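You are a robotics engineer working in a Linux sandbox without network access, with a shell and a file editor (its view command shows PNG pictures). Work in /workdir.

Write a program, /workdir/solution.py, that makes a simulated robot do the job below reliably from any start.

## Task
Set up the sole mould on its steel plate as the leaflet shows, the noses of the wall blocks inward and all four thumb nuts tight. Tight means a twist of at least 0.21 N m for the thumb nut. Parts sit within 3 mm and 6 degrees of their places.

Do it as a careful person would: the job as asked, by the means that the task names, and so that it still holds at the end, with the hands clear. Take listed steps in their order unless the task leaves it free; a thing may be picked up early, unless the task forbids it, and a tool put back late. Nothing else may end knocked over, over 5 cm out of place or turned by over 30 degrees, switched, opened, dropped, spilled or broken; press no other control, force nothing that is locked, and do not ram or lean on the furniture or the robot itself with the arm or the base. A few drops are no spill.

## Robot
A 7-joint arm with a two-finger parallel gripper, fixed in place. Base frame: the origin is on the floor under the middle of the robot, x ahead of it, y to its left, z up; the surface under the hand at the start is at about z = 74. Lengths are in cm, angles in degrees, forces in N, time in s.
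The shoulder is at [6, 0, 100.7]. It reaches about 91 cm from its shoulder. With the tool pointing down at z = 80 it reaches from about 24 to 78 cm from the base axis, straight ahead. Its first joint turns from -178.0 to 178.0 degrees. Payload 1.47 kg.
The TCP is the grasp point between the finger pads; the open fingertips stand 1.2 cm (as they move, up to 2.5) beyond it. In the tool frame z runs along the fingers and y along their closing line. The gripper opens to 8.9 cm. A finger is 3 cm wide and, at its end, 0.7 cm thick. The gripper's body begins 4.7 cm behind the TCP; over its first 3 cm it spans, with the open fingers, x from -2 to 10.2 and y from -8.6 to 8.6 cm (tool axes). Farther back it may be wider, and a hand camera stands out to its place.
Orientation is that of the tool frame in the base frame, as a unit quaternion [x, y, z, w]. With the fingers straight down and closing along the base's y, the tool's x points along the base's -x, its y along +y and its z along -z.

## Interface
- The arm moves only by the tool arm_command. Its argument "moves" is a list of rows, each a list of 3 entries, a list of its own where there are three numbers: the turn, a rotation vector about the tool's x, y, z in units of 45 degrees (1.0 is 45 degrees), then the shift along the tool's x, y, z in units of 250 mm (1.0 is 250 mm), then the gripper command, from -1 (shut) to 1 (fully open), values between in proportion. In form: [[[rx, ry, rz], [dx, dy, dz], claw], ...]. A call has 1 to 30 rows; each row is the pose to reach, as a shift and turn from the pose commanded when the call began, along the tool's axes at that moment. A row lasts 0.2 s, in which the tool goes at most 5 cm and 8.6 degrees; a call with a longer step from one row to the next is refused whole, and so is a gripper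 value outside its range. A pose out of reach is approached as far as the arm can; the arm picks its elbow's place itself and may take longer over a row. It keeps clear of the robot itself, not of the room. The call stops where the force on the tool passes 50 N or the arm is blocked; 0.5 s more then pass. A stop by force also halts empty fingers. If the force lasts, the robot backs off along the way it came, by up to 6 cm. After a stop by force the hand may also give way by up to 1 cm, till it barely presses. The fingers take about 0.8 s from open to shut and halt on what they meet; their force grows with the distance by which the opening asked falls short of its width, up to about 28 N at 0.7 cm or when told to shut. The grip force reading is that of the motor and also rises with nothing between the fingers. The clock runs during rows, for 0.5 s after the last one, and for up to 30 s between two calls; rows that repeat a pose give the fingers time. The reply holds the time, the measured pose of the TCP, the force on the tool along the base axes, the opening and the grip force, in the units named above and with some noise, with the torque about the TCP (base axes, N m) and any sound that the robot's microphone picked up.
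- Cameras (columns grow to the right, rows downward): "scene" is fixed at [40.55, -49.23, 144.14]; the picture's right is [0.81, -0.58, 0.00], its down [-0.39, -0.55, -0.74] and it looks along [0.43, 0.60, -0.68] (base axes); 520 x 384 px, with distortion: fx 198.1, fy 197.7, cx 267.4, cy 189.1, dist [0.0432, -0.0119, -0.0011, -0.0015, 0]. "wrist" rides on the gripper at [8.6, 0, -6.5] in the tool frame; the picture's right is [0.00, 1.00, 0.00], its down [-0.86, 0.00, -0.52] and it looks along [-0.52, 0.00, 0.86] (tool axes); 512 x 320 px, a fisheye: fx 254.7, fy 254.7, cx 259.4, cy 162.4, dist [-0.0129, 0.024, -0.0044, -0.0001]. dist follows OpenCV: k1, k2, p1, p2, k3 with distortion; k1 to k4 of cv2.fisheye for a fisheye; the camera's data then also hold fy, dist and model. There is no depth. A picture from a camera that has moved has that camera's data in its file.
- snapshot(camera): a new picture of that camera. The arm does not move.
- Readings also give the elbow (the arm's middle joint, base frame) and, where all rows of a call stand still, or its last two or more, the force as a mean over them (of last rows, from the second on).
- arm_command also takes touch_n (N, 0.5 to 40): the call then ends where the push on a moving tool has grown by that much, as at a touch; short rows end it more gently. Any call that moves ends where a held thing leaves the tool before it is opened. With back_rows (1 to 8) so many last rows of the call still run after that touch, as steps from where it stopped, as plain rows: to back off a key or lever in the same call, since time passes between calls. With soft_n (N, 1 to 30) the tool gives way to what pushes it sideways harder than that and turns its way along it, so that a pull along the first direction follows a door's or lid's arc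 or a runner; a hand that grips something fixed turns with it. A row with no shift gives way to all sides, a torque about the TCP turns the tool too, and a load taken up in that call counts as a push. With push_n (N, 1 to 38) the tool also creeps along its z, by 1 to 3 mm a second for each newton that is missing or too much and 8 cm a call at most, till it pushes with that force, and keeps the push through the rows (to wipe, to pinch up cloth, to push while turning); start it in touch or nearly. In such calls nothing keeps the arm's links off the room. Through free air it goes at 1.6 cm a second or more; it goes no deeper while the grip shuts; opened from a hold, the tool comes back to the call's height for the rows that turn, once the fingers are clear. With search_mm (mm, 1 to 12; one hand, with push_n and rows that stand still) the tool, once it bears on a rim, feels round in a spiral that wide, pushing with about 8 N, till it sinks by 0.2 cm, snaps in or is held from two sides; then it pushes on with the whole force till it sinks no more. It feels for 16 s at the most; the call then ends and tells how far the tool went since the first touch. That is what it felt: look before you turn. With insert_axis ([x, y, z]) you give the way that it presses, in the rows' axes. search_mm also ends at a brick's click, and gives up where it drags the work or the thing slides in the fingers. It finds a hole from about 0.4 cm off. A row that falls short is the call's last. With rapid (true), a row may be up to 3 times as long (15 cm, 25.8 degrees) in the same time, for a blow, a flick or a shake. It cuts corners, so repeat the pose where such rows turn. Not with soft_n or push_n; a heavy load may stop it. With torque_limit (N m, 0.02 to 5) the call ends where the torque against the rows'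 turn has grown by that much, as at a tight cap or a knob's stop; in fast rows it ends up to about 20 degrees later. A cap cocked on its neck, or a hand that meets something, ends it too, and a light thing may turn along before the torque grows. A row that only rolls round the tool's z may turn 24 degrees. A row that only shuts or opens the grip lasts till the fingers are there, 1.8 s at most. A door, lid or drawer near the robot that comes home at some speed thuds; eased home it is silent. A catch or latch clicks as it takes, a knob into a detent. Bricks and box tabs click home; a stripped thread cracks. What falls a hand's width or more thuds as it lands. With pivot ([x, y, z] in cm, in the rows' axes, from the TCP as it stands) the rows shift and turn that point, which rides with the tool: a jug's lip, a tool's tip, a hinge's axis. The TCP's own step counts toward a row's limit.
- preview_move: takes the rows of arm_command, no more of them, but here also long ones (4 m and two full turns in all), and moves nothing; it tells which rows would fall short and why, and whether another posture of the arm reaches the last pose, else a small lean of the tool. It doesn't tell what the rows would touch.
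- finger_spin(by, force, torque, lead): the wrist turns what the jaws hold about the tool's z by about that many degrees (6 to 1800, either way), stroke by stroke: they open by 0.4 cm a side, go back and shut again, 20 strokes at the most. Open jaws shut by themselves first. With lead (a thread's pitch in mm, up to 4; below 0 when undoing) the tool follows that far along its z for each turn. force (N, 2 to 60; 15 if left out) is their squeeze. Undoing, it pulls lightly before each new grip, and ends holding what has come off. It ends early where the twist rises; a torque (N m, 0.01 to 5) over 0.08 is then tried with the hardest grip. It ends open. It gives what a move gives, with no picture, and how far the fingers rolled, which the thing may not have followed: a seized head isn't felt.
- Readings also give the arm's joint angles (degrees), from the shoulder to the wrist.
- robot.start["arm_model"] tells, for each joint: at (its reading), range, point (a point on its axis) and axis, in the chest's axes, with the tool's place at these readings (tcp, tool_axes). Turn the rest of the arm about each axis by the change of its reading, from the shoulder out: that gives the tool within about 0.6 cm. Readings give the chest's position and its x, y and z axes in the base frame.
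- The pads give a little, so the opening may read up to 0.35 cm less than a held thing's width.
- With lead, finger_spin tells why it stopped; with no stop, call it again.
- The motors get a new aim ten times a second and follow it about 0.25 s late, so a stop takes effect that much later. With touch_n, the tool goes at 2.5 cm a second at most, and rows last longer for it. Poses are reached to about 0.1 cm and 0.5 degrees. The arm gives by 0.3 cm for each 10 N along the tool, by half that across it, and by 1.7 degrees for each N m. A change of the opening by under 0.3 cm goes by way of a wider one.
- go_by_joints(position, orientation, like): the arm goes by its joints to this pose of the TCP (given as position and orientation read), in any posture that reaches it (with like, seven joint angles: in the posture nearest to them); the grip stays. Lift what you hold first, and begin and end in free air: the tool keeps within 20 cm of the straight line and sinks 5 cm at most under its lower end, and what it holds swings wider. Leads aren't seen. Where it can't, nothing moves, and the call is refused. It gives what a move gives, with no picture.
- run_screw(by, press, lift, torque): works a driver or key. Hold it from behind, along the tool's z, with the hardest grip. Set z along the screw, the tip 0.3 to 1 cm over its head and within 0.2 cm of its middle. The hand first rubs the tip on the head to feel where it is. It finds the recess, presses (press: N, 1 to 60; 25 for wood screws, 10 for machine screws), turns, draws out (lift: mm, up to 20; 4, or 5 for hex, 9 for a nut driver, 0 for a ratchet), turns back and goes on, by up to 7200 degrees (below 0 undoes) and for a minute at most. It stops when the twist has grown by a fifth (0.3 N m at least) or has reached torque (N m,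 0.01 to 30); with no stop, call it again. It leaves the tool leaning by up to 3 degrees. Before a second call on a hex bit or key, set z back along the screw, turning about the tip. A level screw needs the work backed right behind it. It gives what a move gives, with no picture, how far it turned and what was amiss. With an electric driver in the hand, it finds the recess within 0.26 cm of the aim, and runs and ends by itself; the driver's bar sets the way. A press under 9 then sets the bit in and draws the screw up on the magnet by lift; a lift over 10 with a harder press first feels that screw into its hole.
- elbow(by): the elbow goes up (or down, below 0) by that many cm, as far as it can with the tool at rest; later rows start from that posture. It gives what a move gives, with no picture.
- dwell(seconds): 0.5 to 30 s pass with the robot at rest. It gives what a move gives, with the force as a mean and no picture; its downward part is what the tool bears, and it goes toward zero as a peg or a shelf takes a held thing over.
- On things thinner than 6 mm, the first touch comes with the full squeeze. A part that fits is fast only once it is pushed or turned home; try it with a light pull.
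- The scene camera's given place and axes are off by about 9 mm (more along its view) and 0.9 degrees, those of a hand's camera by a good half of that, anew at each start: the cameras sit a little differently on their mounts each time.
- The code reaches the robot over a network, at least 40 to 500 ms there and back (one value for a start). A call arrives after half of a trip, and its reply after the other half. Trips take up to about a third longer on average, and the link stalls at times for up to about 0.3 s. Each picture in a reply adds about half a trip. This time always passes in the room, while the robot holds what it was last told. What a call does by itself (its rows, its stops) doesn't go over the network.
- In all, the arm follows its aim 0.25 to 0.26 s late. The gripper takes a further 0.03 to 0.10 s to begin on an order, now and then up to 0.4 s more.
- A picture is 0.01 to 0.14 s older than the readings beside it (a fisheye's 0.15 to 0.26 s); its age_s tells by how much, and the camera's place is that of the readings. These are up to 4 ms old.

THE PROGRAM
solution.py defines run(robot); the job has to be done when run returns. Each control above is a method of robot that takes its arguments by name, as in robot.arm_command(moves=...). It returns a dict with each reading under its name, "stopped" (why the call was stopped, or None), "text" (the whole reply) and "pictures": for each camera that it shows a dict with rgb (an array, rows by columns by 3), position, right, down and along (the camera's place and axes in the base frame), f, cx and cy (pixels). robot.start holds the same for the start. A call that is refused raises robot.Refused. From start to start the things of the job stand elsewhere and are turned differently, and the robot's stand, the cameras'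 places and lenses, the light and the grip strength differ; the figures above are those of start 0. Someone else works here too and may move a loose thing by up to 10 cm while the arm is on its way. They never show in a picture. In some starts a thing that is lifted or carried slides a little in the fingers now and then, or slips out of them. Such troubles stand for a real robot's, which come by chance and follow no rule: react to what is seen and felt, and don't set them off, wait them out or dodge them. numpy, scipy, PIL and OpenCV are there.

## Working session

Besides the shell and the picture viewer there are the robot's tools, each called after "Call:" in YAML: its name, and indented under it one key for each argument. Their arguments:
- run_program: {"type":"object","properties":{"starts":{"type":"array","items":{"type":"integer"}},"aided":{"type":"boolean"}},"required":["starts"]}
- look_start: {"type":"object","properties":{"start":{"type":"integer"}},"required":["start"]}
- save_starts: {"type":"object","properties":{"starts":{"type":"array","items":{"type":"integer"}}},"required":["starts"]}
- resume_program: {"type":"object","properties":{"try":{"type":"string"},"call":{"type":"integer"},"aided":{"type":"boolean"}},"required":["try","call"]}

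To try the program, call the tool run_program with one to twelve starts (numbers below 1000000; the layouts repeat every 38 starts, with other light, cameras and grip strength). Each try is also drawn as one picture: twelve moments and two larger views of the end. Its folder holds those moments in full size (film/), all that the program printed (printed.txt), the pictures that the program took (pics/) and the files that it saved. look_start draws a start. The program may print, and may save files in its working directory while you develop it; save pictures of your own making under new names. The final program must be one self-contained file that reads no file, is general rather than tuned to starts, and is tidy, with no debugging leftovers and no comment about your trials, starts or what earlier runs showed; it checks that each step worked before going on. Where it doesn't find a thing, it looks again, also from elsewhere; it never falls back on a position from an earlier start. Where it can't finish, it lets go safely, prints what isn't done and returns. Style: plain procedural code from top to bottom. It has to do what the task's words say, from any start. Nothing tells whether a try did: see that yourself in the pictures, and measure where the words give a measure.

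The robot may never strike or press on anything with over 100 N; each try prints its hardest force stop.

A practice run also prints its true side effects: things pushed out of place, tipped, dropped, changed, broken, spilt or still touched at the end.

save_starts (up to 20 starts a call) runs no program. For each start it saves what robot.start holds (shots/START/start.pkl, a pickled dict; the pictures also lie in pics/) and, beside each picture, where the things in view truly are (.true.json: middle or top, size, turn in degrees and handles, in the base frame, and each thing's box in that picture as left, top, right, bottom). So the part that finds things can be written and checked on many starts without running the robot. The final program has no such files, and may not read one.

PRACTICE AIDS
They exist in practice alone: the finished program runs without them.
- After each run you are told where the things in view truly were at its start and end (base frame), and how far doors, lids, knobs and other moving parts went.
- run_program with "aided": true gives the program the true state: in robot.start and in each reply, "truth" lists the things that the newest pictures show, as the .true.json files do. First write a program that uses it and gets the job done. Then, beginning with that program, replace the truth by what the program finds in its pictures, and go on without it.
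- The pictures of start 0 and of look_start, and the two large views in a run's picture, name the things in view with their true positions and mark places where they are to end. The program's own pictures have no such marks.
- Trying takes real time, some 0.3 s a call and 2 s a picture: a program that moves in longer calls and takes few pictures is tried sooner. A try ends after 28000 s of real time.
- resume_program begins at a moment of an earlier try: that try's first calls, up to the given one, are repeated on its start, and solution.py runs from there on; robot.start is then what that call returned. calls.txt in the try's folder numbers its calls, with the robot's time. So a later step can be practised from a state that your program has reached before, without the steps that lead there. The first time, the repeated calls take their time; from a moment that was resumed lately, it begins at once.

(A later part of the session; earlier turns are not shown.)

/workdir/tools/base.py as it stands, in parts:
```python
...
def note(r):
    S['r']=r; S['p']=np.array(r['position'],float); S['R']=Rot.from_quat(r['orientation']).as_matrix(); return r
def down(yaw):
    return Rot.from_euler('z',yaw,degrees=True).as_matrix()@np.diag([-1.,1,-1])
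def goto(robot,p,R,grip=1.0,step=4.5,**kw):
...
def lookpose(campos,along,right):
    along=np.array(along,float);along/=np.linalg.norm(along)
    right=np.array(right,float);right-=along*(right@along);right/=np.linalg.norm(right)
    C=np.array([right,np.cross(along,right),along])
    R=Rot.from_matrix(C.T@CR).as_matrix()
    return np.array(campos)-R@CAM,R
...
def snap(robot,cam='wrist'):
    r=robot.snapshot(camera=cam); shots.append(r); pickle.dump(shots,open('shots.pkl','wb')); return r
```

View /workdir/tmp/a.png

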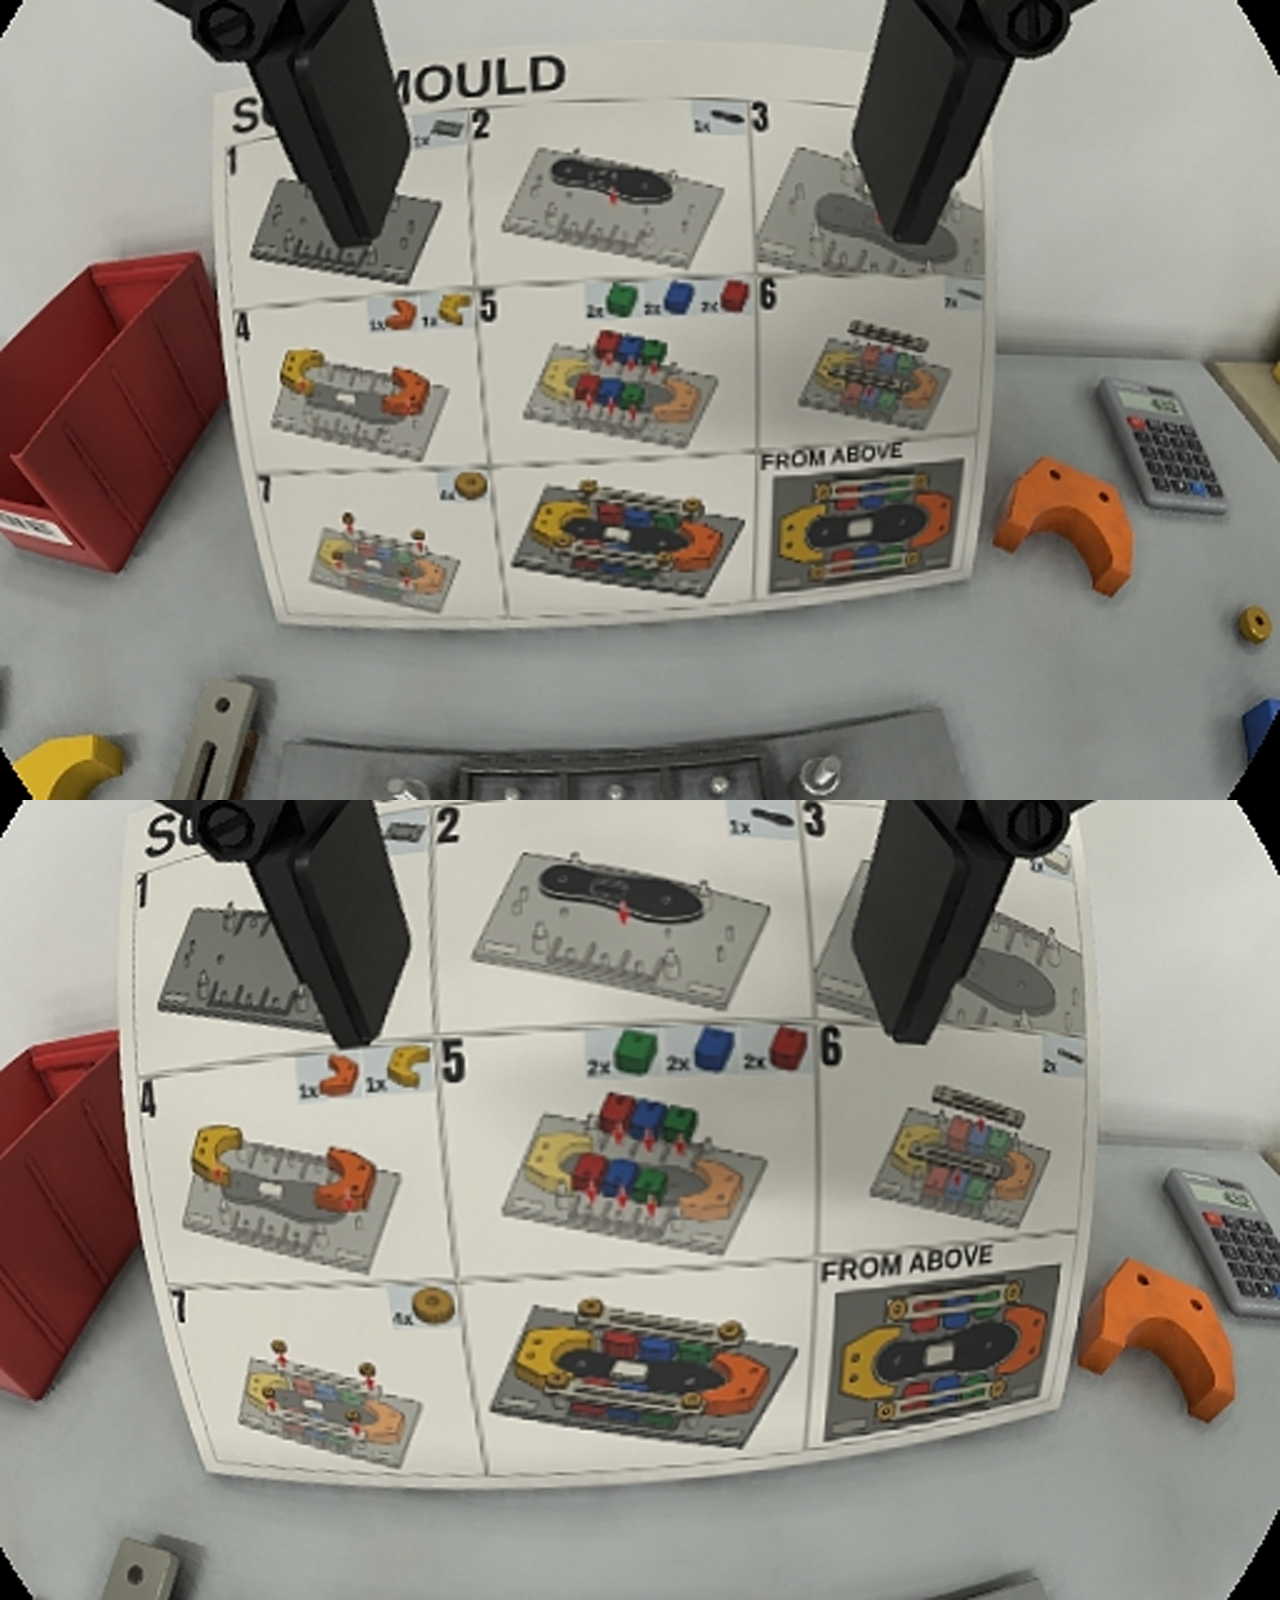

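```bash
cd /workdir; python3 - <<'E'
import json,pickle,collections
sz=collections.defaultdict(set)
for s in range(20):
    for c in ['scene','wrist']:
        for t in json.load(open(f'shots/{s}/pics/000_{c}.true.json'))['things']:
            sz[t['name']].add((tuple(t['size']),tuple(t['foot_top_z']),tuple(sorted(t.keys()))))
for k,v in sz.items(): print(k,v)
import numpy as np
import cv2
im=np.full((900,1500,3),255,np.uint8)
col={'sole':(0,0,0),'arch':(200,200,200),'heel':(0,220,255),'toe ':(0,120,255),'red ':(0,0,255),'blue':(255,0,0),'gree':(0,180,0),'slot':(120,120,120),'thum':(0,120,160),'moul':(50,50,50)}
mx=[]
for s in range(20):
    th={}
    for c in ['scene','wrist']:
        for t in json.load(open(f'shots/{s}/pics/000_{c}.true.json'))['things']:
            th[(t['name'],tuple(t['centre']))]=t
    p=[t for t in th.values() if t['name']=='mould plate'][0]
    c=np.array(p['centre'][:2]); a=np.radians(p['yaw']); ex=np.array([np.cos(a),np.sin(a)]); ey=np.array([-ex[1],ex[0]])
    if ey@c<0: ex=-ex;ey=-ey
    f=lambda q:(int(750+9*((q-c)@ex)),int(400-9*((q-c)@ey)))
    cv2.circle(im,f(np.zeros(2)),6,(255,0,255),2)
    for t in th.values():
        q=np.array(t['centre'][:2]); b=np.radians(t['yaw']); u=np.array([np.cos(b),np.sin(b)]); v=np.array([-u[1],u[0]])
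        pts=[f(q+u*i*t['size'][0]/2+v*j*t['size'][1]/2) for i,j in [(1,1),(1,-1),(-1,-1),(-1,1)]]
        cv2.polylines(im,[np.array(pts)],True,col[t['name'][:4]],1)
        mx.append((round(np.linalg.norm(q-[6,0]),1),s,t['name']))
mx.sort(); print(mx[:10],mx[-15:])
cv2.imwrite('tmp/a.png',im)
E
cat tools/base.py > solution.py; cat >> solution.py <<'E'
def run(robot):
    note(robot.start)
    T=robot.start['truth']
    goto(robot,[45,6,105],down(0))
    def view(cp,al,ri):
        p,R=lookpose(cp,al,ri)
        r=goto(robot,p,R); print(len(shots),p.round(1),r['position'],r['stopped'],r['joint angles'])
        robot.snapshot(camera='scene') if False else None
        note(robot.dwell(seconds=0.5))
        snap(robot)
    def viewat(t,h,tilt,yaw):
        c,s=np.cos(np.radians(yaw)),np.sin(np.radians(yaw))
        al=np.array([c*np.sin(np.radians(tilt)),s*np.sin(np.radians(tilt)),-np.cos(np.radians(tilt))])
        view(np.array(t)-al*h,al,[-s,c,0])
    for yaw in [0,60,90,140,180]:
        viewat([50.6,5.9,75],26,31,yaw)
    viewat([50.6,5.9,75],24,0,180)
    viewat([50.6,15.9,75],20,0,180)
    viewat([50.6,-4,75],20,0,180)
    viewat([50.6,-4,75],20,31,120)
    viewat([50.6,15.9,75],20,31,90)
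    viewat([50.6,15.9,75],20,50,90)
    viewat([46,5.9,75],20,50,20)
    for t in T[1:]:
        c=t['centre']
        if t['name']=='mould plate' or c[1]<-15: continue
        az=np.degrees(np.arctan2(c[1],c[0]-6))
        print(t['name'])
        viewat(c,17,0,az+90)
        viewat(c,17,45,az+90)
E
```

```text
mould plate {((34.0, 20.0, 6.2), (74.0, 80.2), ('box', 'centre', 'foot_top_z', 'name', 'size', 'tilt', 'yaw'))}
sole bed {((22.2, 7.5, 1.3), (74.0, 75.3), ('box', 'centre', 'foot_top_z', 'name', 'size', 'tilt', 'yaw'))}
arch pad {((4.4, 2.8, 1.4), (74.0, 75.4), ('centre', 'foot_top_z', 'name', 'size', 'tilt', 'yaw')), ((4.4, 2.8, 1.4), (74.0, 75.4), ('box', 'centre', 'foot_top_z', 'name', 'size', 'tilt', 'yaw'))}
heel pad {((7.7, 9.8, 2.8), (74.0, 76.8), ('centre', 'foot_top_z', 'name', 'size', 'tilt', 'yaw')), ((7.7, 9.8, 2.8), (74.0, 76.8), ('box', 'centre', 'foot_top_z', 'name', 'size', 'tilt', 'yaw'))}
toe pad {((7.7, 9.8, 2.8), (74.0, 76.8), ('box', 'centre', 'foot_top_z', 'name', 'size', 'tilt', 'yaw'))}
red wall block {((4.0, 5.3, 2.8), (74.0, 76.8), ('box', 'centre', 'foot_top_z', 'name', 'size', 'tilt', 'yaw')), ((4.0, 5.3, 2.8), (74.0, 76.8), ('centre', 'foot_top_z', 'name', 'size', 'tilt', 'yaw'))}
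blue wall block {((4.0, 5.4, 2.8), (74.0, 76.8), ('box', 'centre', 'foot_top_z', 'name', 'size', 'tilt', 'yaw')), ((4.0, 5.4, 2.8), (74.0, 76.8), ('centre', 'foot_top_z', 'name', 'size', 'tilt', 'yaw'))}
green wall block {((4.0, 4.6, 2.8), (74.0, 76.8), ('box', 'centre', 'foot_top_z', 'name', 'size', 'tilt', 'yaw')), ((4.0, 4.6, 2.8), (74.0, 76.8), ('centre', 'foot_top_z', 'name', 'size', 'tilt', 'yaw'))}
slotted cover {((20.8, 3.2, 0.8), (75.0, 75.8), ('box', 'centre', 'foot_top_z', 'name', 'size', 'tilt', 'yaw'))}
thumb nut {((2.8, 2.8, 1.5), (74.0, 75.5), ('box', 'centre', 'foot_top_z', 'name', 'size', 'tilt', 'yaw')), ((2.8, 2.8, 1.5), (74.0, 75.5), ('centre', 'foot_top_z', 'name', 'size', 'tilt', 'yaw'))}
[(np.float64(24.7), 7, 'sole bed'), (np.float64(26.1), 9, 'sole bed'), (np.float64(27.0), 7, 'arch pad'), (np.float64(27.7), 3, 'sole bed'), (np.float64(28.5), 17, 'green wall block'), (np.float64(29.5), 16, 'arch pad'), (np.float64(30.2), 17, 'arch pad'), (np.float64(30.5), 12, 'arch pad'), (np.float64(30.9), 14, 'thumb nut'), (np.float64(31.3), 14, 'sole bed')] [(np.float64(76.0), 5, 'heel pad'), (np.float64(76.1), 13, 'thumb nut'), (np.float64(78.0), 18, 'toe pad'), (np.float64(78.1), 11, 'toe pad'), (np.float64(79.2), 17, 'toe pad'), (np.float64(80.2), 6, 'red wall block'), (np.float64(80.2), 16, 'red wall block'), (np.float64(81.9), 1, 'toe pad'), (np.float64(82.4), 13, 'blue wall block'), (np.float64(82.5), 2, 'toe pad'), (np.float64(82.6), 2, 'red wall block'), (np.float64(82.6), 5, 'toe pad'), (np.float64(82.7), 16, 'toe pad'), (np.float64(84.0), 12, 'red wall block'), (np.float64(84.1), 12, 'toe pad')]
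```

Call:
run_program:
  starts: [3]
  aided: true

```text
start 3: the program ran to its end; ended at 100 s after 97 calls; force stops 0; side effects: none; picture: runs/004_start3/film.png
truly, at the start (base frame, cm): mould plate middle [50.6, 5.9, 77.1], turned -86.0 degrees; sole bed middle [33.1, 5.9, 74.6], turned 84.0 degrees; arch pad middle [27.4, 40.4, 74.7], turned -94.0 degrees; heel pad middle [50.7, 37.0, 75.4], turned -69.0 degrees; toe pad middle [73.0, -24.4, 75.4], turned -35.0 degrees; red wall block middle [35.3, -32.2, 75.4], turned 61.0 degrees; blue wall block middle [52.8, -34.5, 75.4], turned -110.0 degrees; green wall block middle [34.9, -13.9, 75.4], turned 8.0 degrees; slotted cover middle [40.8, -21.6, 75.4], turned 11.0 degrees; red wall block middle [45.8, 59.4, 75.4], turned 88.0 degrees; blue wall block middle [54.7, 49.8, 75.4], turned -60.0 degrees; green wall block middle [33.3, 23.7, 75.4], turned 50.0 degrees; slotted cover middle [51.8, 27.8, 75.4], turned 0.0 degrees; thumb nut middle [28.8, 34.8, 74.7], turned 93.0 degrees; thumb nut middle [38.8, 37.7, 74.7], turned 119.0 degrees; thumb nut middle [61.7, -38.4, 74.7], turned 72.0 degrees
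truly, at the end (base frame, cm): mould plate middle [50.6, 5.9, 77.1], turned -86.0 degrees; sole bed middle [33.1, 5.9, 74.6], turned 84.0 degrees; heel pad middle [50.7, 37.0, 75.4], turned -69.0 degrees; toe pad middle [73.0, -24.4, 75.4], turned -35.0 degrees; red wall block middle [35.3, -32.2, 75.4], turned 61.0 degrees; blue wall block middle [52.8, -34.5, 75.4], turned -110.0 degrees; green wall block middle [34.9, -13.9, 75.4], turned 8.0 degrees; slotted cover middle [40.8, -21.6, 75.4], turned 11.0 degrees; red wall block middle [45.8, 59.4, 75.4], turned 88.0 degrees; blue wall block middle [54.7, 49.8, 75.4], turned -60.0 degrees; green wall block middle [33.3, 23.7, 75.4], turned 50.0 degrees; slotted cover middle [51.8, 27.8, 75.4], turned 0.0 degrees; thumb nut middle [61.7, -38.4, 74.7], turned 72.0 degrees; thumb nut middle [43.3, -38.4, 74.7], turned 77.0 degrees; cover rest middle [51.8, 27.8, 74.5], turned 0.0 degrees; cover rest middle [40.8, -21.6, 74.5], turned 11.0 degrees
175.5]
8 [51.5 -5.5 85.6] [47.89, 2.48, 90.86] None [124.5, -115.6, -50.3, 125.2, -92.1, 136.0, -175.4]
9 [50.6 14.2 85.6] [47.86, 2.79, 90.76] None [124.7, -115.6, -50.6, 125.3, -92.1, 135.8, -175.0]
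10 [50.6 10.8 84.5] [47.86, 2.95, 90.76] None [124.8, -115.5, -50.6, 125.3, -92.0, 135.7, -175.4]
11 [41.2  4.2 84.5] [41.37, 4.02, 84.46] None [84.8, -115.7, -76.5, 158.4, -99.9, 103.8, -143.6]
sole bed
12 [32.2  9.8 81.6] [33.72, 9.15, 82.04] None [130.4, -115.6, -71.1, 149.2, -91.6, 145.8, -175.4]
13 [33.5  3.8 82.4] [33.72, 9.13, 82.03] None [130.5, -115.5, -71.2, 149.1, -91.6, 145.8, -175.3]
arch pad
14 [23.8 42.3 81.7] [31.51, 16.74, 82.04] None [145.8, -106.1, -73.8, 145.4, -88.7, 138.8, -175.3]
15 [29.3 39.4 82.5] [31.51, 16.8, 82.0] None [146.4, -108.1, -73.3, 145.3, -89.6, 140.6, -175.2]
heel pad
16 [48.1 40.1 82.4] [31.49, 16.9, 82.01] None [147.3, -110.1, -72.7, 145.1, -90.5, 142.6, -175.1]
17 [52.  35.4 83.2] [31.53, 16.92, 81.88] None [148.0, -112.5, -72.1, 144.9, -91.4, 144.6, -175.4]
green wall block
18 [ 36.6 -10.3  82.4] [33.39, 5.5, 82.14] None [126.4, -115.7, -71.2, 148.2, -88.2, 149.3, -175.4]
19 [ 34.  -15.8  83.2] [33.28, 5.28, 82.12] None [125.8, -115.8, -71.3, 148.8, -88.4, 149.3, -175.0]
red wall block
20 [42.5 61.6 82.4] [34.85, 16.28, 81.63] None [145.9, -100.5, -76.3, 136.3, -86.8, 135.8, -175.1]
21 [47.5 58.2 83.2] [34.87, 16.47, 81.67] None [148.1, -108.4, -73.3, 136.4, -90.7, 142.9, -175.2]
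blue wall block
22 [51.8 52.6 82.4] [34.97, 16.67, 81.68] None [149.1, -109.8, -72.6, 135.6, -91.4, 144.4, -175.4]
23 [56.2 48.3 83.2] [34.95, 16.67, 81.67] None [149.1, -109.8, -72.6, 135.6, -91.4, 144.4, -175.4]
green wall block
24 [30.7 26.7 82.4] [34.91, 16.84, 81.61] None [149.0, -108.5, -73.2, 135.5, -90.6, 143.1, -175.2]
25 [34.7 22.1 83.2] [34.91, 16.84, 81.62] None [149.0, -108.5, -73.2, 135.5, -90.7, 143.1, -175.2]
slotted cover
26 [49.7 31.2 82.4] [34.91, 16.85, 81.51] None [149.1, -109.2, -73.1, 135.5, -91.2, 143.6, -175.3]
27 [52.9 26.  83.2] [34.91, 16.84, 81.52] None [149.1, -109.2, -73.1, 135.5, -91.2, 143.6, -175.3]
thumb nut
28 [25.4 37.  81.7] [34.67, 17.25, 81.53] None [150.4, -109.7, -73.0, 135.3, -91.5, 144.5, -175.3]
29 [30.6 33.6 82.5] [34.66, 17.25, 81.52] None [150.4, -109.7, -73.0, 135.3, -91.5, 144.5, -175.3]
thumb nut
30 [35.8 40.3 81.7] [34.58, 17.53, 81.54] None [151.0, -109.5, -73.0, 134.8, -91.2, 144.3, -175.6]
31 [40.4 36.3 82.5] [34.59, 17.52, 81.53] None [151.0, -109.5, -73.0, 134.8, -91.2, 144.3, -175.6]
```

View /workdir/tmp/a.png

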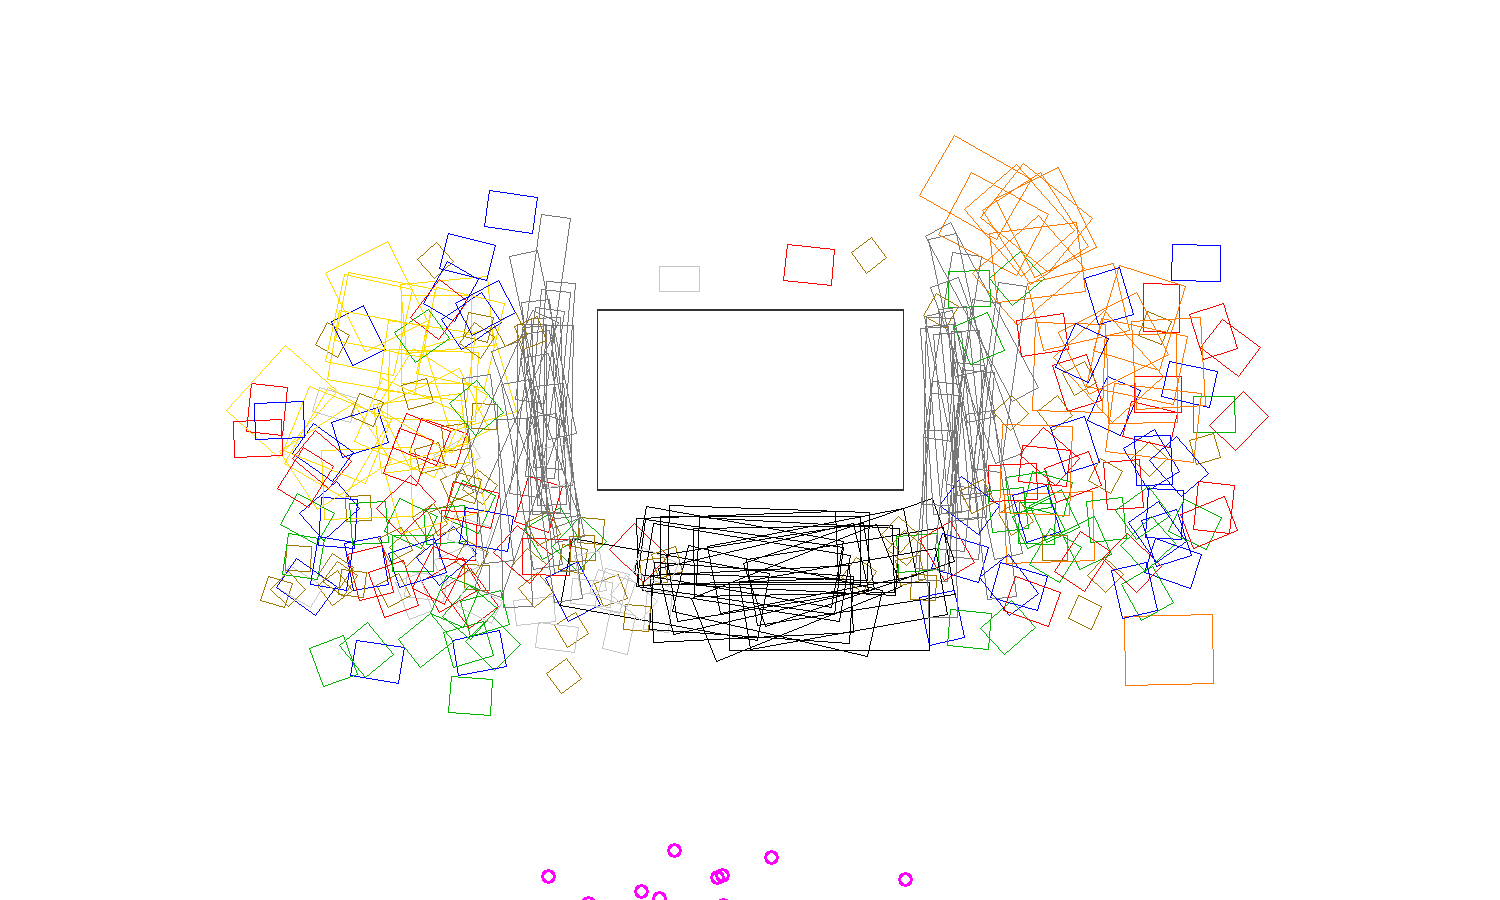

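```bash
cd /workdir; python3 - <<'E'
import pickle,numpy as np
for s in range(0,20,2):
    d=pickle.load(open(f'shots/{s}/start.pkl','rb'))
    m=d['arm_model'];P=np.array(m['point']);w=d['pictures']['wrist']
    from scipy.spatial.transform import Rotation as Rot
    R=Rot.from_quat(d['orientation']).as_matrix()
    print(s,d['chest position'],d['joint angles'],P[0],np.linalg.norm(P[3]-P[1]).round(2),np.linalg.norm(P[4]-P[3]).round(2),(R.T@(w['position']-d['position'])).round(2),(R.T@w['along']).round(3),w['cx'],w['cy'],w['dist'])
E
cat > tools/base.py <<'E'
import numpy as np, cv2, pickle
from scipy.spatial.transform import Rotation as Rot
S={}
def note(r):
    S['r']=r; S['p']=np.array(r['position'],float); S['R']=Rot.from_quat(r['orientation']).as_matrix(); return r
def rz(a): return Rot.from_euler('z',a,degrees=True).as_matrix()
FLIP=np.diag([-1.,1,-1])
def down(yaw): return rz(yaw)@FLIP
def wrap(a): return (a+180)%360-180
def params(p,R):
    z=R[:,2]; ax=np.cross([0,0,-1.],z); n=np.linalg.norm(ax)
    sw=ax/n*np.arctan2(n,-z[2]) if n>1e-9 else np.zeros(3)
    Y=Rot.from_rotvec(-sw).as_matrix()@R@FLIP
    yaw=np.degrees(np.arctan2(Y[1,0],Y[0,0])); az=np.degrees(np.arctan2(p[1],p[0]-6))
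    return np.array([np.hypot(p[0]-6,p[1]),az,p[2],wrap(az-yaw-180),sw[0],sw[1]])
def unparams(q):
    a=np.radians(q[1])
    return np.array([6+q[0]*np.cos(a),q[0]*np.sin(a),q[2]]),Rot.from_rotvec([q[4],q[5],0]).as_matrix()@down(q[1]-180-q[3])
def goto(robot,p,R,grip=1.0,step=4.5,**kw):
    a=params(S['p'],S['R']); b=params(np.array(p,float),R)
    j7=S['r']['joint angles'][6]; a[3]=j7+wrap(a[3]-j7)
    n=1
    while True:
        path=[unparams(a+(b-a)*k/n) for k in range(n+1)]
        if all(np.linalg.norm(u[0]-v[0])<=step and Rot.from_matrix(u[1].T@v[1]).magnitude()<np.radians(8) for u,v in zip(path,path[1:])): break
        n+=1
    path=path[1:]
    while path:
        p0,R0=S['p'],S['R']
        rows=[[list(Rot.from_matrix(R0.T@Rk).as_rotvec(degrees=True)/45),list(R0.T@(pk-p0)/25),grip] for pk,Rk in path[:20]]
        path=path[20:]
        r=note(robot.arm_command(moves=rows,**kw))
        if r['stopped']: break
    return r
CAM=np.array([8.6,0,-6.5]); CR=np.array([[0,1,0],[-.857,0,-.515],[-.515,0,.857]])
def lookpose(campos,along,right):
    along=np.array(along,float);along/=np.linalg.norm(along)
    right=np.array(right,float);right-=along*(right@along);right/=np.linalg.norm(right)
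    C=np.array([right,np.cross(along,right),along])
    R=Rot.from_matrix(C.T@CR).as_matrix()
    return np.array(campos)-R@CAM,R
shots=[]
def snap(robot,cam='wrist'):
    r=robot.snapshot(camera=cam); shots.append(r); pickle.dump(shots,open('shots.pkl','wb')); return r
def viewat(robot,t,h,tilt,yaw,grip=1.0):
    c,s=np.cos(np.radians(yaw)),np.sin(np.radians(yaw))
    al=np.array([c*np.sin(np.radians(tilt)),s*np.sin(np.radians(tilt)),-np.cos(np.radians(tilt))])
    p,R=lookpose(np.array(t)-al*h,al,[-s,c,0])
    r=goto(robot,p,R,grip)
    r2=note(robot.dwell(seconds=0.5))
    print(len(shots),p.round(1),(S['p']-p).round(2),r['stopped'],np.round(r2['joint angles']).astype(int))
    snap(robot)
E
cat tools/base.py > solution.py; cat >> solution.py <<'E'
def run(robot):
    note(robot.start)
    T=robot.start['truth']
    goto(robot,[45,6,105],down(-60))
    for yaw in [-40,-90,-130,-176,130,94,40]:
        viewat(robot,[50.6,5.9,75],26,31,yaw)
    viewat(robot,[50.6,5.9,75],24,0,184)
    viewat(robot,[50.6,15.9,75],20,0,184)
    viewat(robot,[50.6,-4,75],20,0,184)
    viewat(robot,[50.6,-4,75],20,31,-86)
    viewat(robot,[50.6,15.9,75],20,31,-86)
    viewat(robot,[50.6,15.9,75],21,52,-86)
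    viewat(robot,[50.6,2,75],21,52,-86)
    viewat(robot,[46,5.9,75],21,52,-30)
    viewat(robot,[46,12,75],21,52,-30)
    for t in T[1:]:
        c=t['centre']
        if t['name']=='mould plate' or (c[1]<-10 and t['name']!='toe pad'): continue
        az=np.degrees(np.arctan2(c[1],c[0]-6))
        print(t['name'])
        goto(robot,S['p']+[0,0,6],S['R'])
        viewat(robot,c,22,31,az-90)
        viewat(robot,c,16.5,31,az-90)
        if t['name']!='toe pad':
            viewat(robot,c,17,0,az-90)
            viewat(robot,c,17,50,az-90)
E
```

```text
0 [-0.0, 0.0, 100.7] [73.0, -15.4, -0.1, 113.6, 0.0, 81.7, -107.2] [6. 0. 0.] 29.76 35.11 [ 8.59  0.   -6.51] [-0.516  0.002  0.856] 259.4 162.4 [-0.0129  0.024  -0.0044 -0.0001]
2 [-0.0, -0.01, 100.71] [43.2, -1.2, 0.4, 115.1, 0.0, 66.0, -136.4] [6. 0. 0.] 29.77 35.11 [ 8.68 -0.03 -6.48] [-0.516  0.001  0.857] 259.4 162.4 [-0.0129  0.024  -0.0044 -0.0001]
4 [0.0, 0.0, 100.69] [-102.8, -42.3, 61.7, 118.4, 36.4, 85.9, 128.1] [6. 0. 0.] 29.76 35.11 [ 8.69  0.   -6.47] [-0.517  0.     0.856] 259.4 162.4 [-0.0129  0.024  -0.0044 -0.0001]
6 [0.01, -0.0, 100.71] [92.1, -36.2, -56.5, 119.9, -29.7, 83.1, -134.6] [6. 0. 0.] 29.76 35.12 [ 8.63  0.02 -6.49] [-0.519  0.001  0.855] 259.4 162.4 [-0.0129  0.024  -0.0044 -0.0001]
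8 [0.01, -0.01, 100.7] [94.7, -16.8, 0.5, 118.7, 0.2, 78.0, -84.8] [6. 0. 0.] 29.77 35.12 [ 8.59  0.   -6.47] [-0.516 -0.     0.857] 259.4 162.4 [-0.0129  0.024  -0.0044 -0.0001]
10 [0.0, -0.0, 100.7] [61.5, -25.3, 3.0, 127.6, 1.3, 77.8, -116.1] [6. 0. 0.] 29.76 35.11 [ 8.64 -0.05 -6.49] [-0.517 -0.001  0.856] 259.4 162.4 [-0.0129  0.024  -0.0044 -0.0001]
12 [0.0, 0.0, 100.68] [39.2, 1.2, 0.6, 109.9, 0.0, 69.0, -140.2] [6. 0. 0.] 29.77 35.13 [ 8.61  0.03 -6.49] [-0.516  0.     0.856] 259.4 162.4 [-0.0129  0.024  -0.0044 -0.0001]
14 [-0.02, -0.01, 100.7] [85.9, -41.2, -59.0, 120.3, -34.5, 85.0, -142.2] [6. 0. 0.] 29.77 35.12 [ 8.59  0.08 -6.46] [-0.516  0.002  0.857] 259.4 162.4 [-0.0129  0.024  -0.0044 -0.0001]
16 [0.0, -0.02, 100.69] [-99.9, -47.0, 62.0, 118.6, 40.2, 88.6, 130.9] [6. 0. 0.] 29.77 35.11 [ 8.62 -0.06 -6.48] [-0.517 -0.     0.856] 259.4 162.4 [-0.0129  0.024  -0.0044 -0.0001]
18 [0.0, -0.01, 100.71] [73.7, -13.0, 0.6, 120.0, 0.1, 73.0, -105.8] [6. 0. 0.] 29.77 35.11 [ 8.59  0.   -6.49] [-0.516 -0.     0.856] 259.4 162.4 [-0.0129  0.024  -0.0044 -0.0001]
```

Call:
run_program:
  starts: [3]
  aided: true

```text
start 3: the program crashed; ended at 133 s after 98 calls; force stops 0; side effects: none; picture: runs/005_start3/film.png
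truly, at the start (base frame, cm): mould plate middle [50.6, 5.9, 77.1], turned -86.0 degrees; sole bed middle [33.1, 5.9, 74.6], turned 84.0 degrees; arch pad middle [27.4, 40.4, 74.7], turned -94.0 degrees; heel pad middle [50.7, 37.0, 75.4], turned -69.0 degrees; toe pad middle [73.0, -24.4, 75.4], turned -35.0 degrees; red wall block middle [35.3, -32.2, 75.4], turned 61.0 degrees; blue wall block middle [52.8, -34.5, 75.4], turned -110.0 degrees; green wall block middle [34.9, -13.9, 75.4], turned 8.0 degrees; slotted cover middle [40.8, -21.6, 75.4], turned 11.0 degrees; red wall block middle [45.8, 59.4, 75.4], turned 88.0 degrees; blue wall block middle [54.7, 49.8, 75.4], turned -60.0 degrees; green wall block middle [33.3, 23.7, 75.4], turned 50.0 degrees; slotted cover middle [51.8, 27.8, 75.4], turned 0.0 degrees; thumb nut middle [28.8, 34.8, 74.7], turned 93.0 degrees; thumb nut middle [38.8, 37.7, 74.7], turned 119.0 degrees; thumb nut middle [61.7, -38.4, 74.7], turned 72.0 degrees
truly, at the end (base frame, cm): mould plate middle [50.6, 5.9, 77.1], turned -86.0 degrees; sole bed middle [33.1, 5.9, 74.6], turned 84.0 degrees; arch pad middle [27.4, 40.4, 74.7], turned -94.0 degrees; heel pad middle [50.7, 37.0, 75.4], turned -69.0 degrees; toe pad middle [73.0, -24.4, 75.4], turned -35.0 degrees; red wall block middle [35.3, -32.2, 75.4], turned 61.0 degrees; blue wall block middle [52.8, -34.5, 75.4], turned -110.0 degrees; green wall block middle [34.9, -13.9, 75.4], turned 8.0 degrees; slotted cover middle [40.8, -21.6, 75.4], turned 11.0 degrees; green wall block middle [33.3, 23.7, 75.4], turned 50.0 degrees; slotted cover middle [51.8, 27.8, 75.4], turned 0.0 degrees; thumb nut middle [28.8, 34.8, 74.7], turned 93.0 degrees; thumb nut middle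 [38.8, 37.7, 74.7], turned 119.0 degrees; thumb nut middle [61.7, -38.4, 74.7], turned 72.0 degrees; thumb nut middle [43.3, -38.4, 74.7], turned 77.0 degrees; leaflet middle [84.5, 9.4, 87.3], turned -88.0 degrees
 58  -6 -44 151 -76   9  82]
9 [46.6 -4.3 85. ] [ 0.11  0.48 -0.44] None [ 52 -11 -75 157 -73  -4  45]
10 [50.5 -2.3 85.6] [-0.07 -0.29  0.2 ] None [ 96 -44 -92 127 -51  63 -61]
11 [50.5 17.6 85.6] [-0.1  -0.19  0.02] None [129 -41 -99 121 -48  61 -39]
12 [50.2 22.1 84.9] [-0.06 -0.17  0.04] None [ 160  -40 -114  107  -53   80  -28]
13 [50.2  8.2 84.9] [ 0.26  0.08 -0.27] None [ 133  -31 -107  123  -54   70  -38]
14 [40.6  9.  84.9] [-0.07 -0.02  0.15] None [ 88 -41 -67 155 -73  58 -76]
15 [40.6 15.1 84.9] [-0.27  0.18 -0.04] None [103 -33 -71 150 -67  55 -69]
sole bed
16 [32.5  8.6 87. ] [ 0.12 -0.08 -0.11] None [ 76 -54 -58 158 -48  67 -46]
17 [33.1  5.8 82.2] [-0.06 -0.    0.02] None [ 74 -52 -69 162 -57  60 -48]
18 [34.   2.  81.6] [-0.06  0.12  0.04] None [ 64 -70 -89 154 -48  63 -78]
19 [32.5  8.6 82.2] [ 0.    0.01 -0.07] None [ 90 -33 -62 158 -55  63 -31]
arch pad
20 [25.  41.7 87.1] [-0.21 -0.13 -0.01] None [ 170  -24 -101  126  -29   53  -65]
21 [27.5 40.4 82.3] [ 0.11  0.1  -0.07] None [ 174  -30 -109  128  -40   48  -62]
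22 [31.  38.5 81.7] [-0.02  0.1   0.18] None [ 156  -54 -105  123  -28   52  -86]
23 [24.9 41.7 82.3] [ 0.87 -0.48 -0.13] None [175 -64 -91 123 -75  84 -36]
heel pad
24 [49.  39.1 87.8] [ 0.2  -0.53  0.2 ] None [167 -68 -92  93 -68  87 -51]
25 [50.8 36.9 83. ] [-0.34  0.2   0.07] None [165 -72 -96  95 -72  83 -52]
26 [53.3 33.9 82.4] [ 0.16 -0.   -0.13] None [153 -88 -90  89 -60  79 -70]
27 [48.9 39.1 83. ] [ 0.24 -0.24 -0.12] None [176 -76 -92  92 -87 100 -44]
toe pad
28 [ 73.9 -21.8  87.8] [-0.09  0.35  0.05] None [148 -77 -99  27 -76  97 -75]
29 [ 73.  -24.5  83. ] [ 0.03 -0.07  0.11] None [141 -81 -99  36 -77  92 -74]
red wall block
Traceback (most recent call last):
  File "solution.py", line 74, in run
    viewat(robot,c,22,31,az-90)
    ~~~~~~^^^^^^^^^^^^^^^^^^^^^
  File "solution.py", line 49, in viewat
    r=goto(robot,p,R,grip)
  File "solution.py", line 32, in goto
    r=note(robot.arm_command(moves=rows,**kw))
           ~~~~~~~~~~~~~~~~~^^^^^^^^^^^^^^^^^
Refused: row 1 steps farther than a row can; nothing moved
```

```bash
cd /workdir; cat > tools/show.py <<'E'
import pickle,cv2,numpy as np,sys
run=sys.argv[1]; idx=[int(x) for x in sys.argv[2].split(',')]; sc=float(sys.argv[3]) if len(sys.argv)>3 else 1.5; nc=int(sys.argv[4]) if len(sys.argv)>4 else 2
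sh=pickle.load(open(f'{run}/shots.pkl','rb'))
ims=[]
for i in idx:
    im=sh[i]['pictures']['wrist']['rgb'][:,:,::-1]
    im=cv2.resize(im,None,fx=sc,fy=sc,interpolation=cv2.INTER_CUBIC); cv2.putText(im,str(i),(5,20),0,0.7,(0,255,255),2); ims.append(im)
while len(ims)%nc: ims.append(ims[0]*0)
cv2.imwrite('tmp/a.png',np.vstack([np.hstack(ims[i:i+nc]) for i in range(0,len(ims),nc)]))
E
python3 tools/show.py runs/005_start3 1,7,10,11,12,14 1.8; head -9 runs/005_start3/printed.txt
```

```text
0 [46.9  9.  90.8] [ 0.02 -0.24  0.07] None [  45   -6  -33  133   -4   52 -124]
1 [50.6 10.7 90.8] [0.11 0.3  0.07] None [ 44   2 -30 125   2  53 -78]
2 [53.7  9.6 90.8] [-0.18  0.15  0.  ] None [ 42   8 -32 119   5  54 -43]
3 [55.4  6.2 90.8] [ 0.09 -0.13 -0.07] None [ 45  12 -40 116   9  55  -4]
4 [53.7  2.2 90.8] [-0.02  0.    0.13] None [ 48   7 -46 121   6  54  48]
5 [50.9  1.1 90.8] [0.06 0.17 0.  ] None [ 49   0 -48 127   0  53  88]
6 [46.9  2.8 90.8] [ 0.02 -0.13 -0.2 ] None [ 50 -10 -46 135  -9  52 151]
7 [46.6  5.6 89. ] [-0.18  0.09  0.06] None [ 52 -26 -53 157 -68  18  56]
8 [46.6 15.6 85. ] [-0.04 -0.22  0.4 ] None [ 58  -6 -44 151 -76   9  82]
```

View /workdir/tmp/a.png

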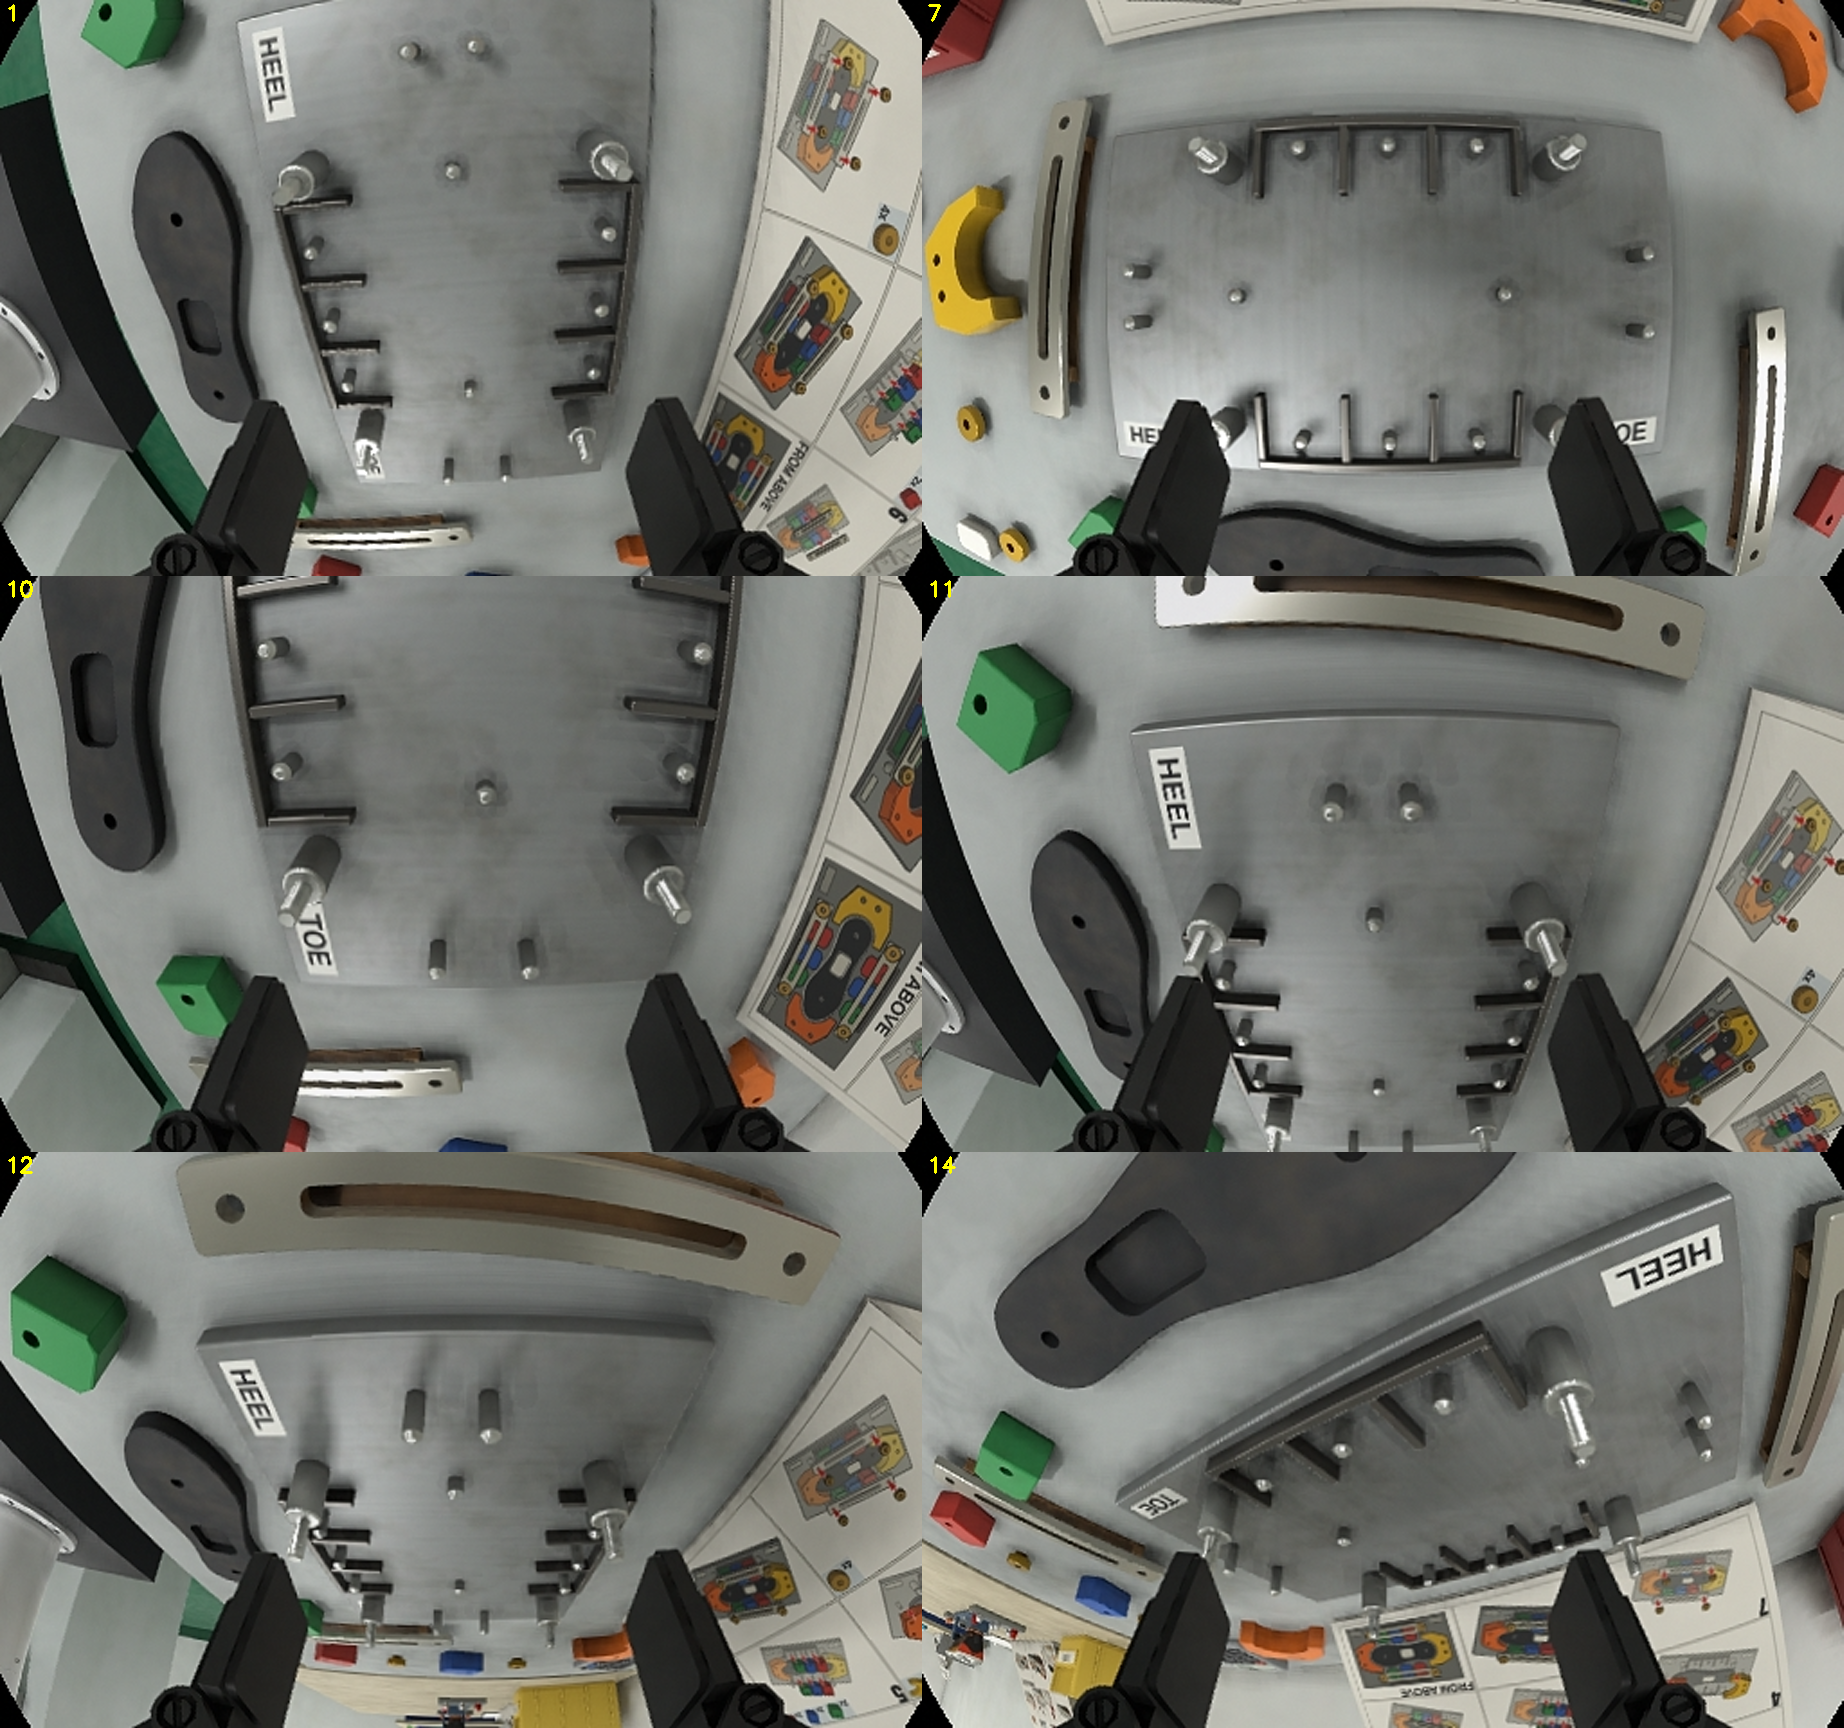

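```bash
cd /workdir; python3 tools/show.py runs/005_start3 17,19,21,23,25,29 1.6
```

```text
(no output)
```

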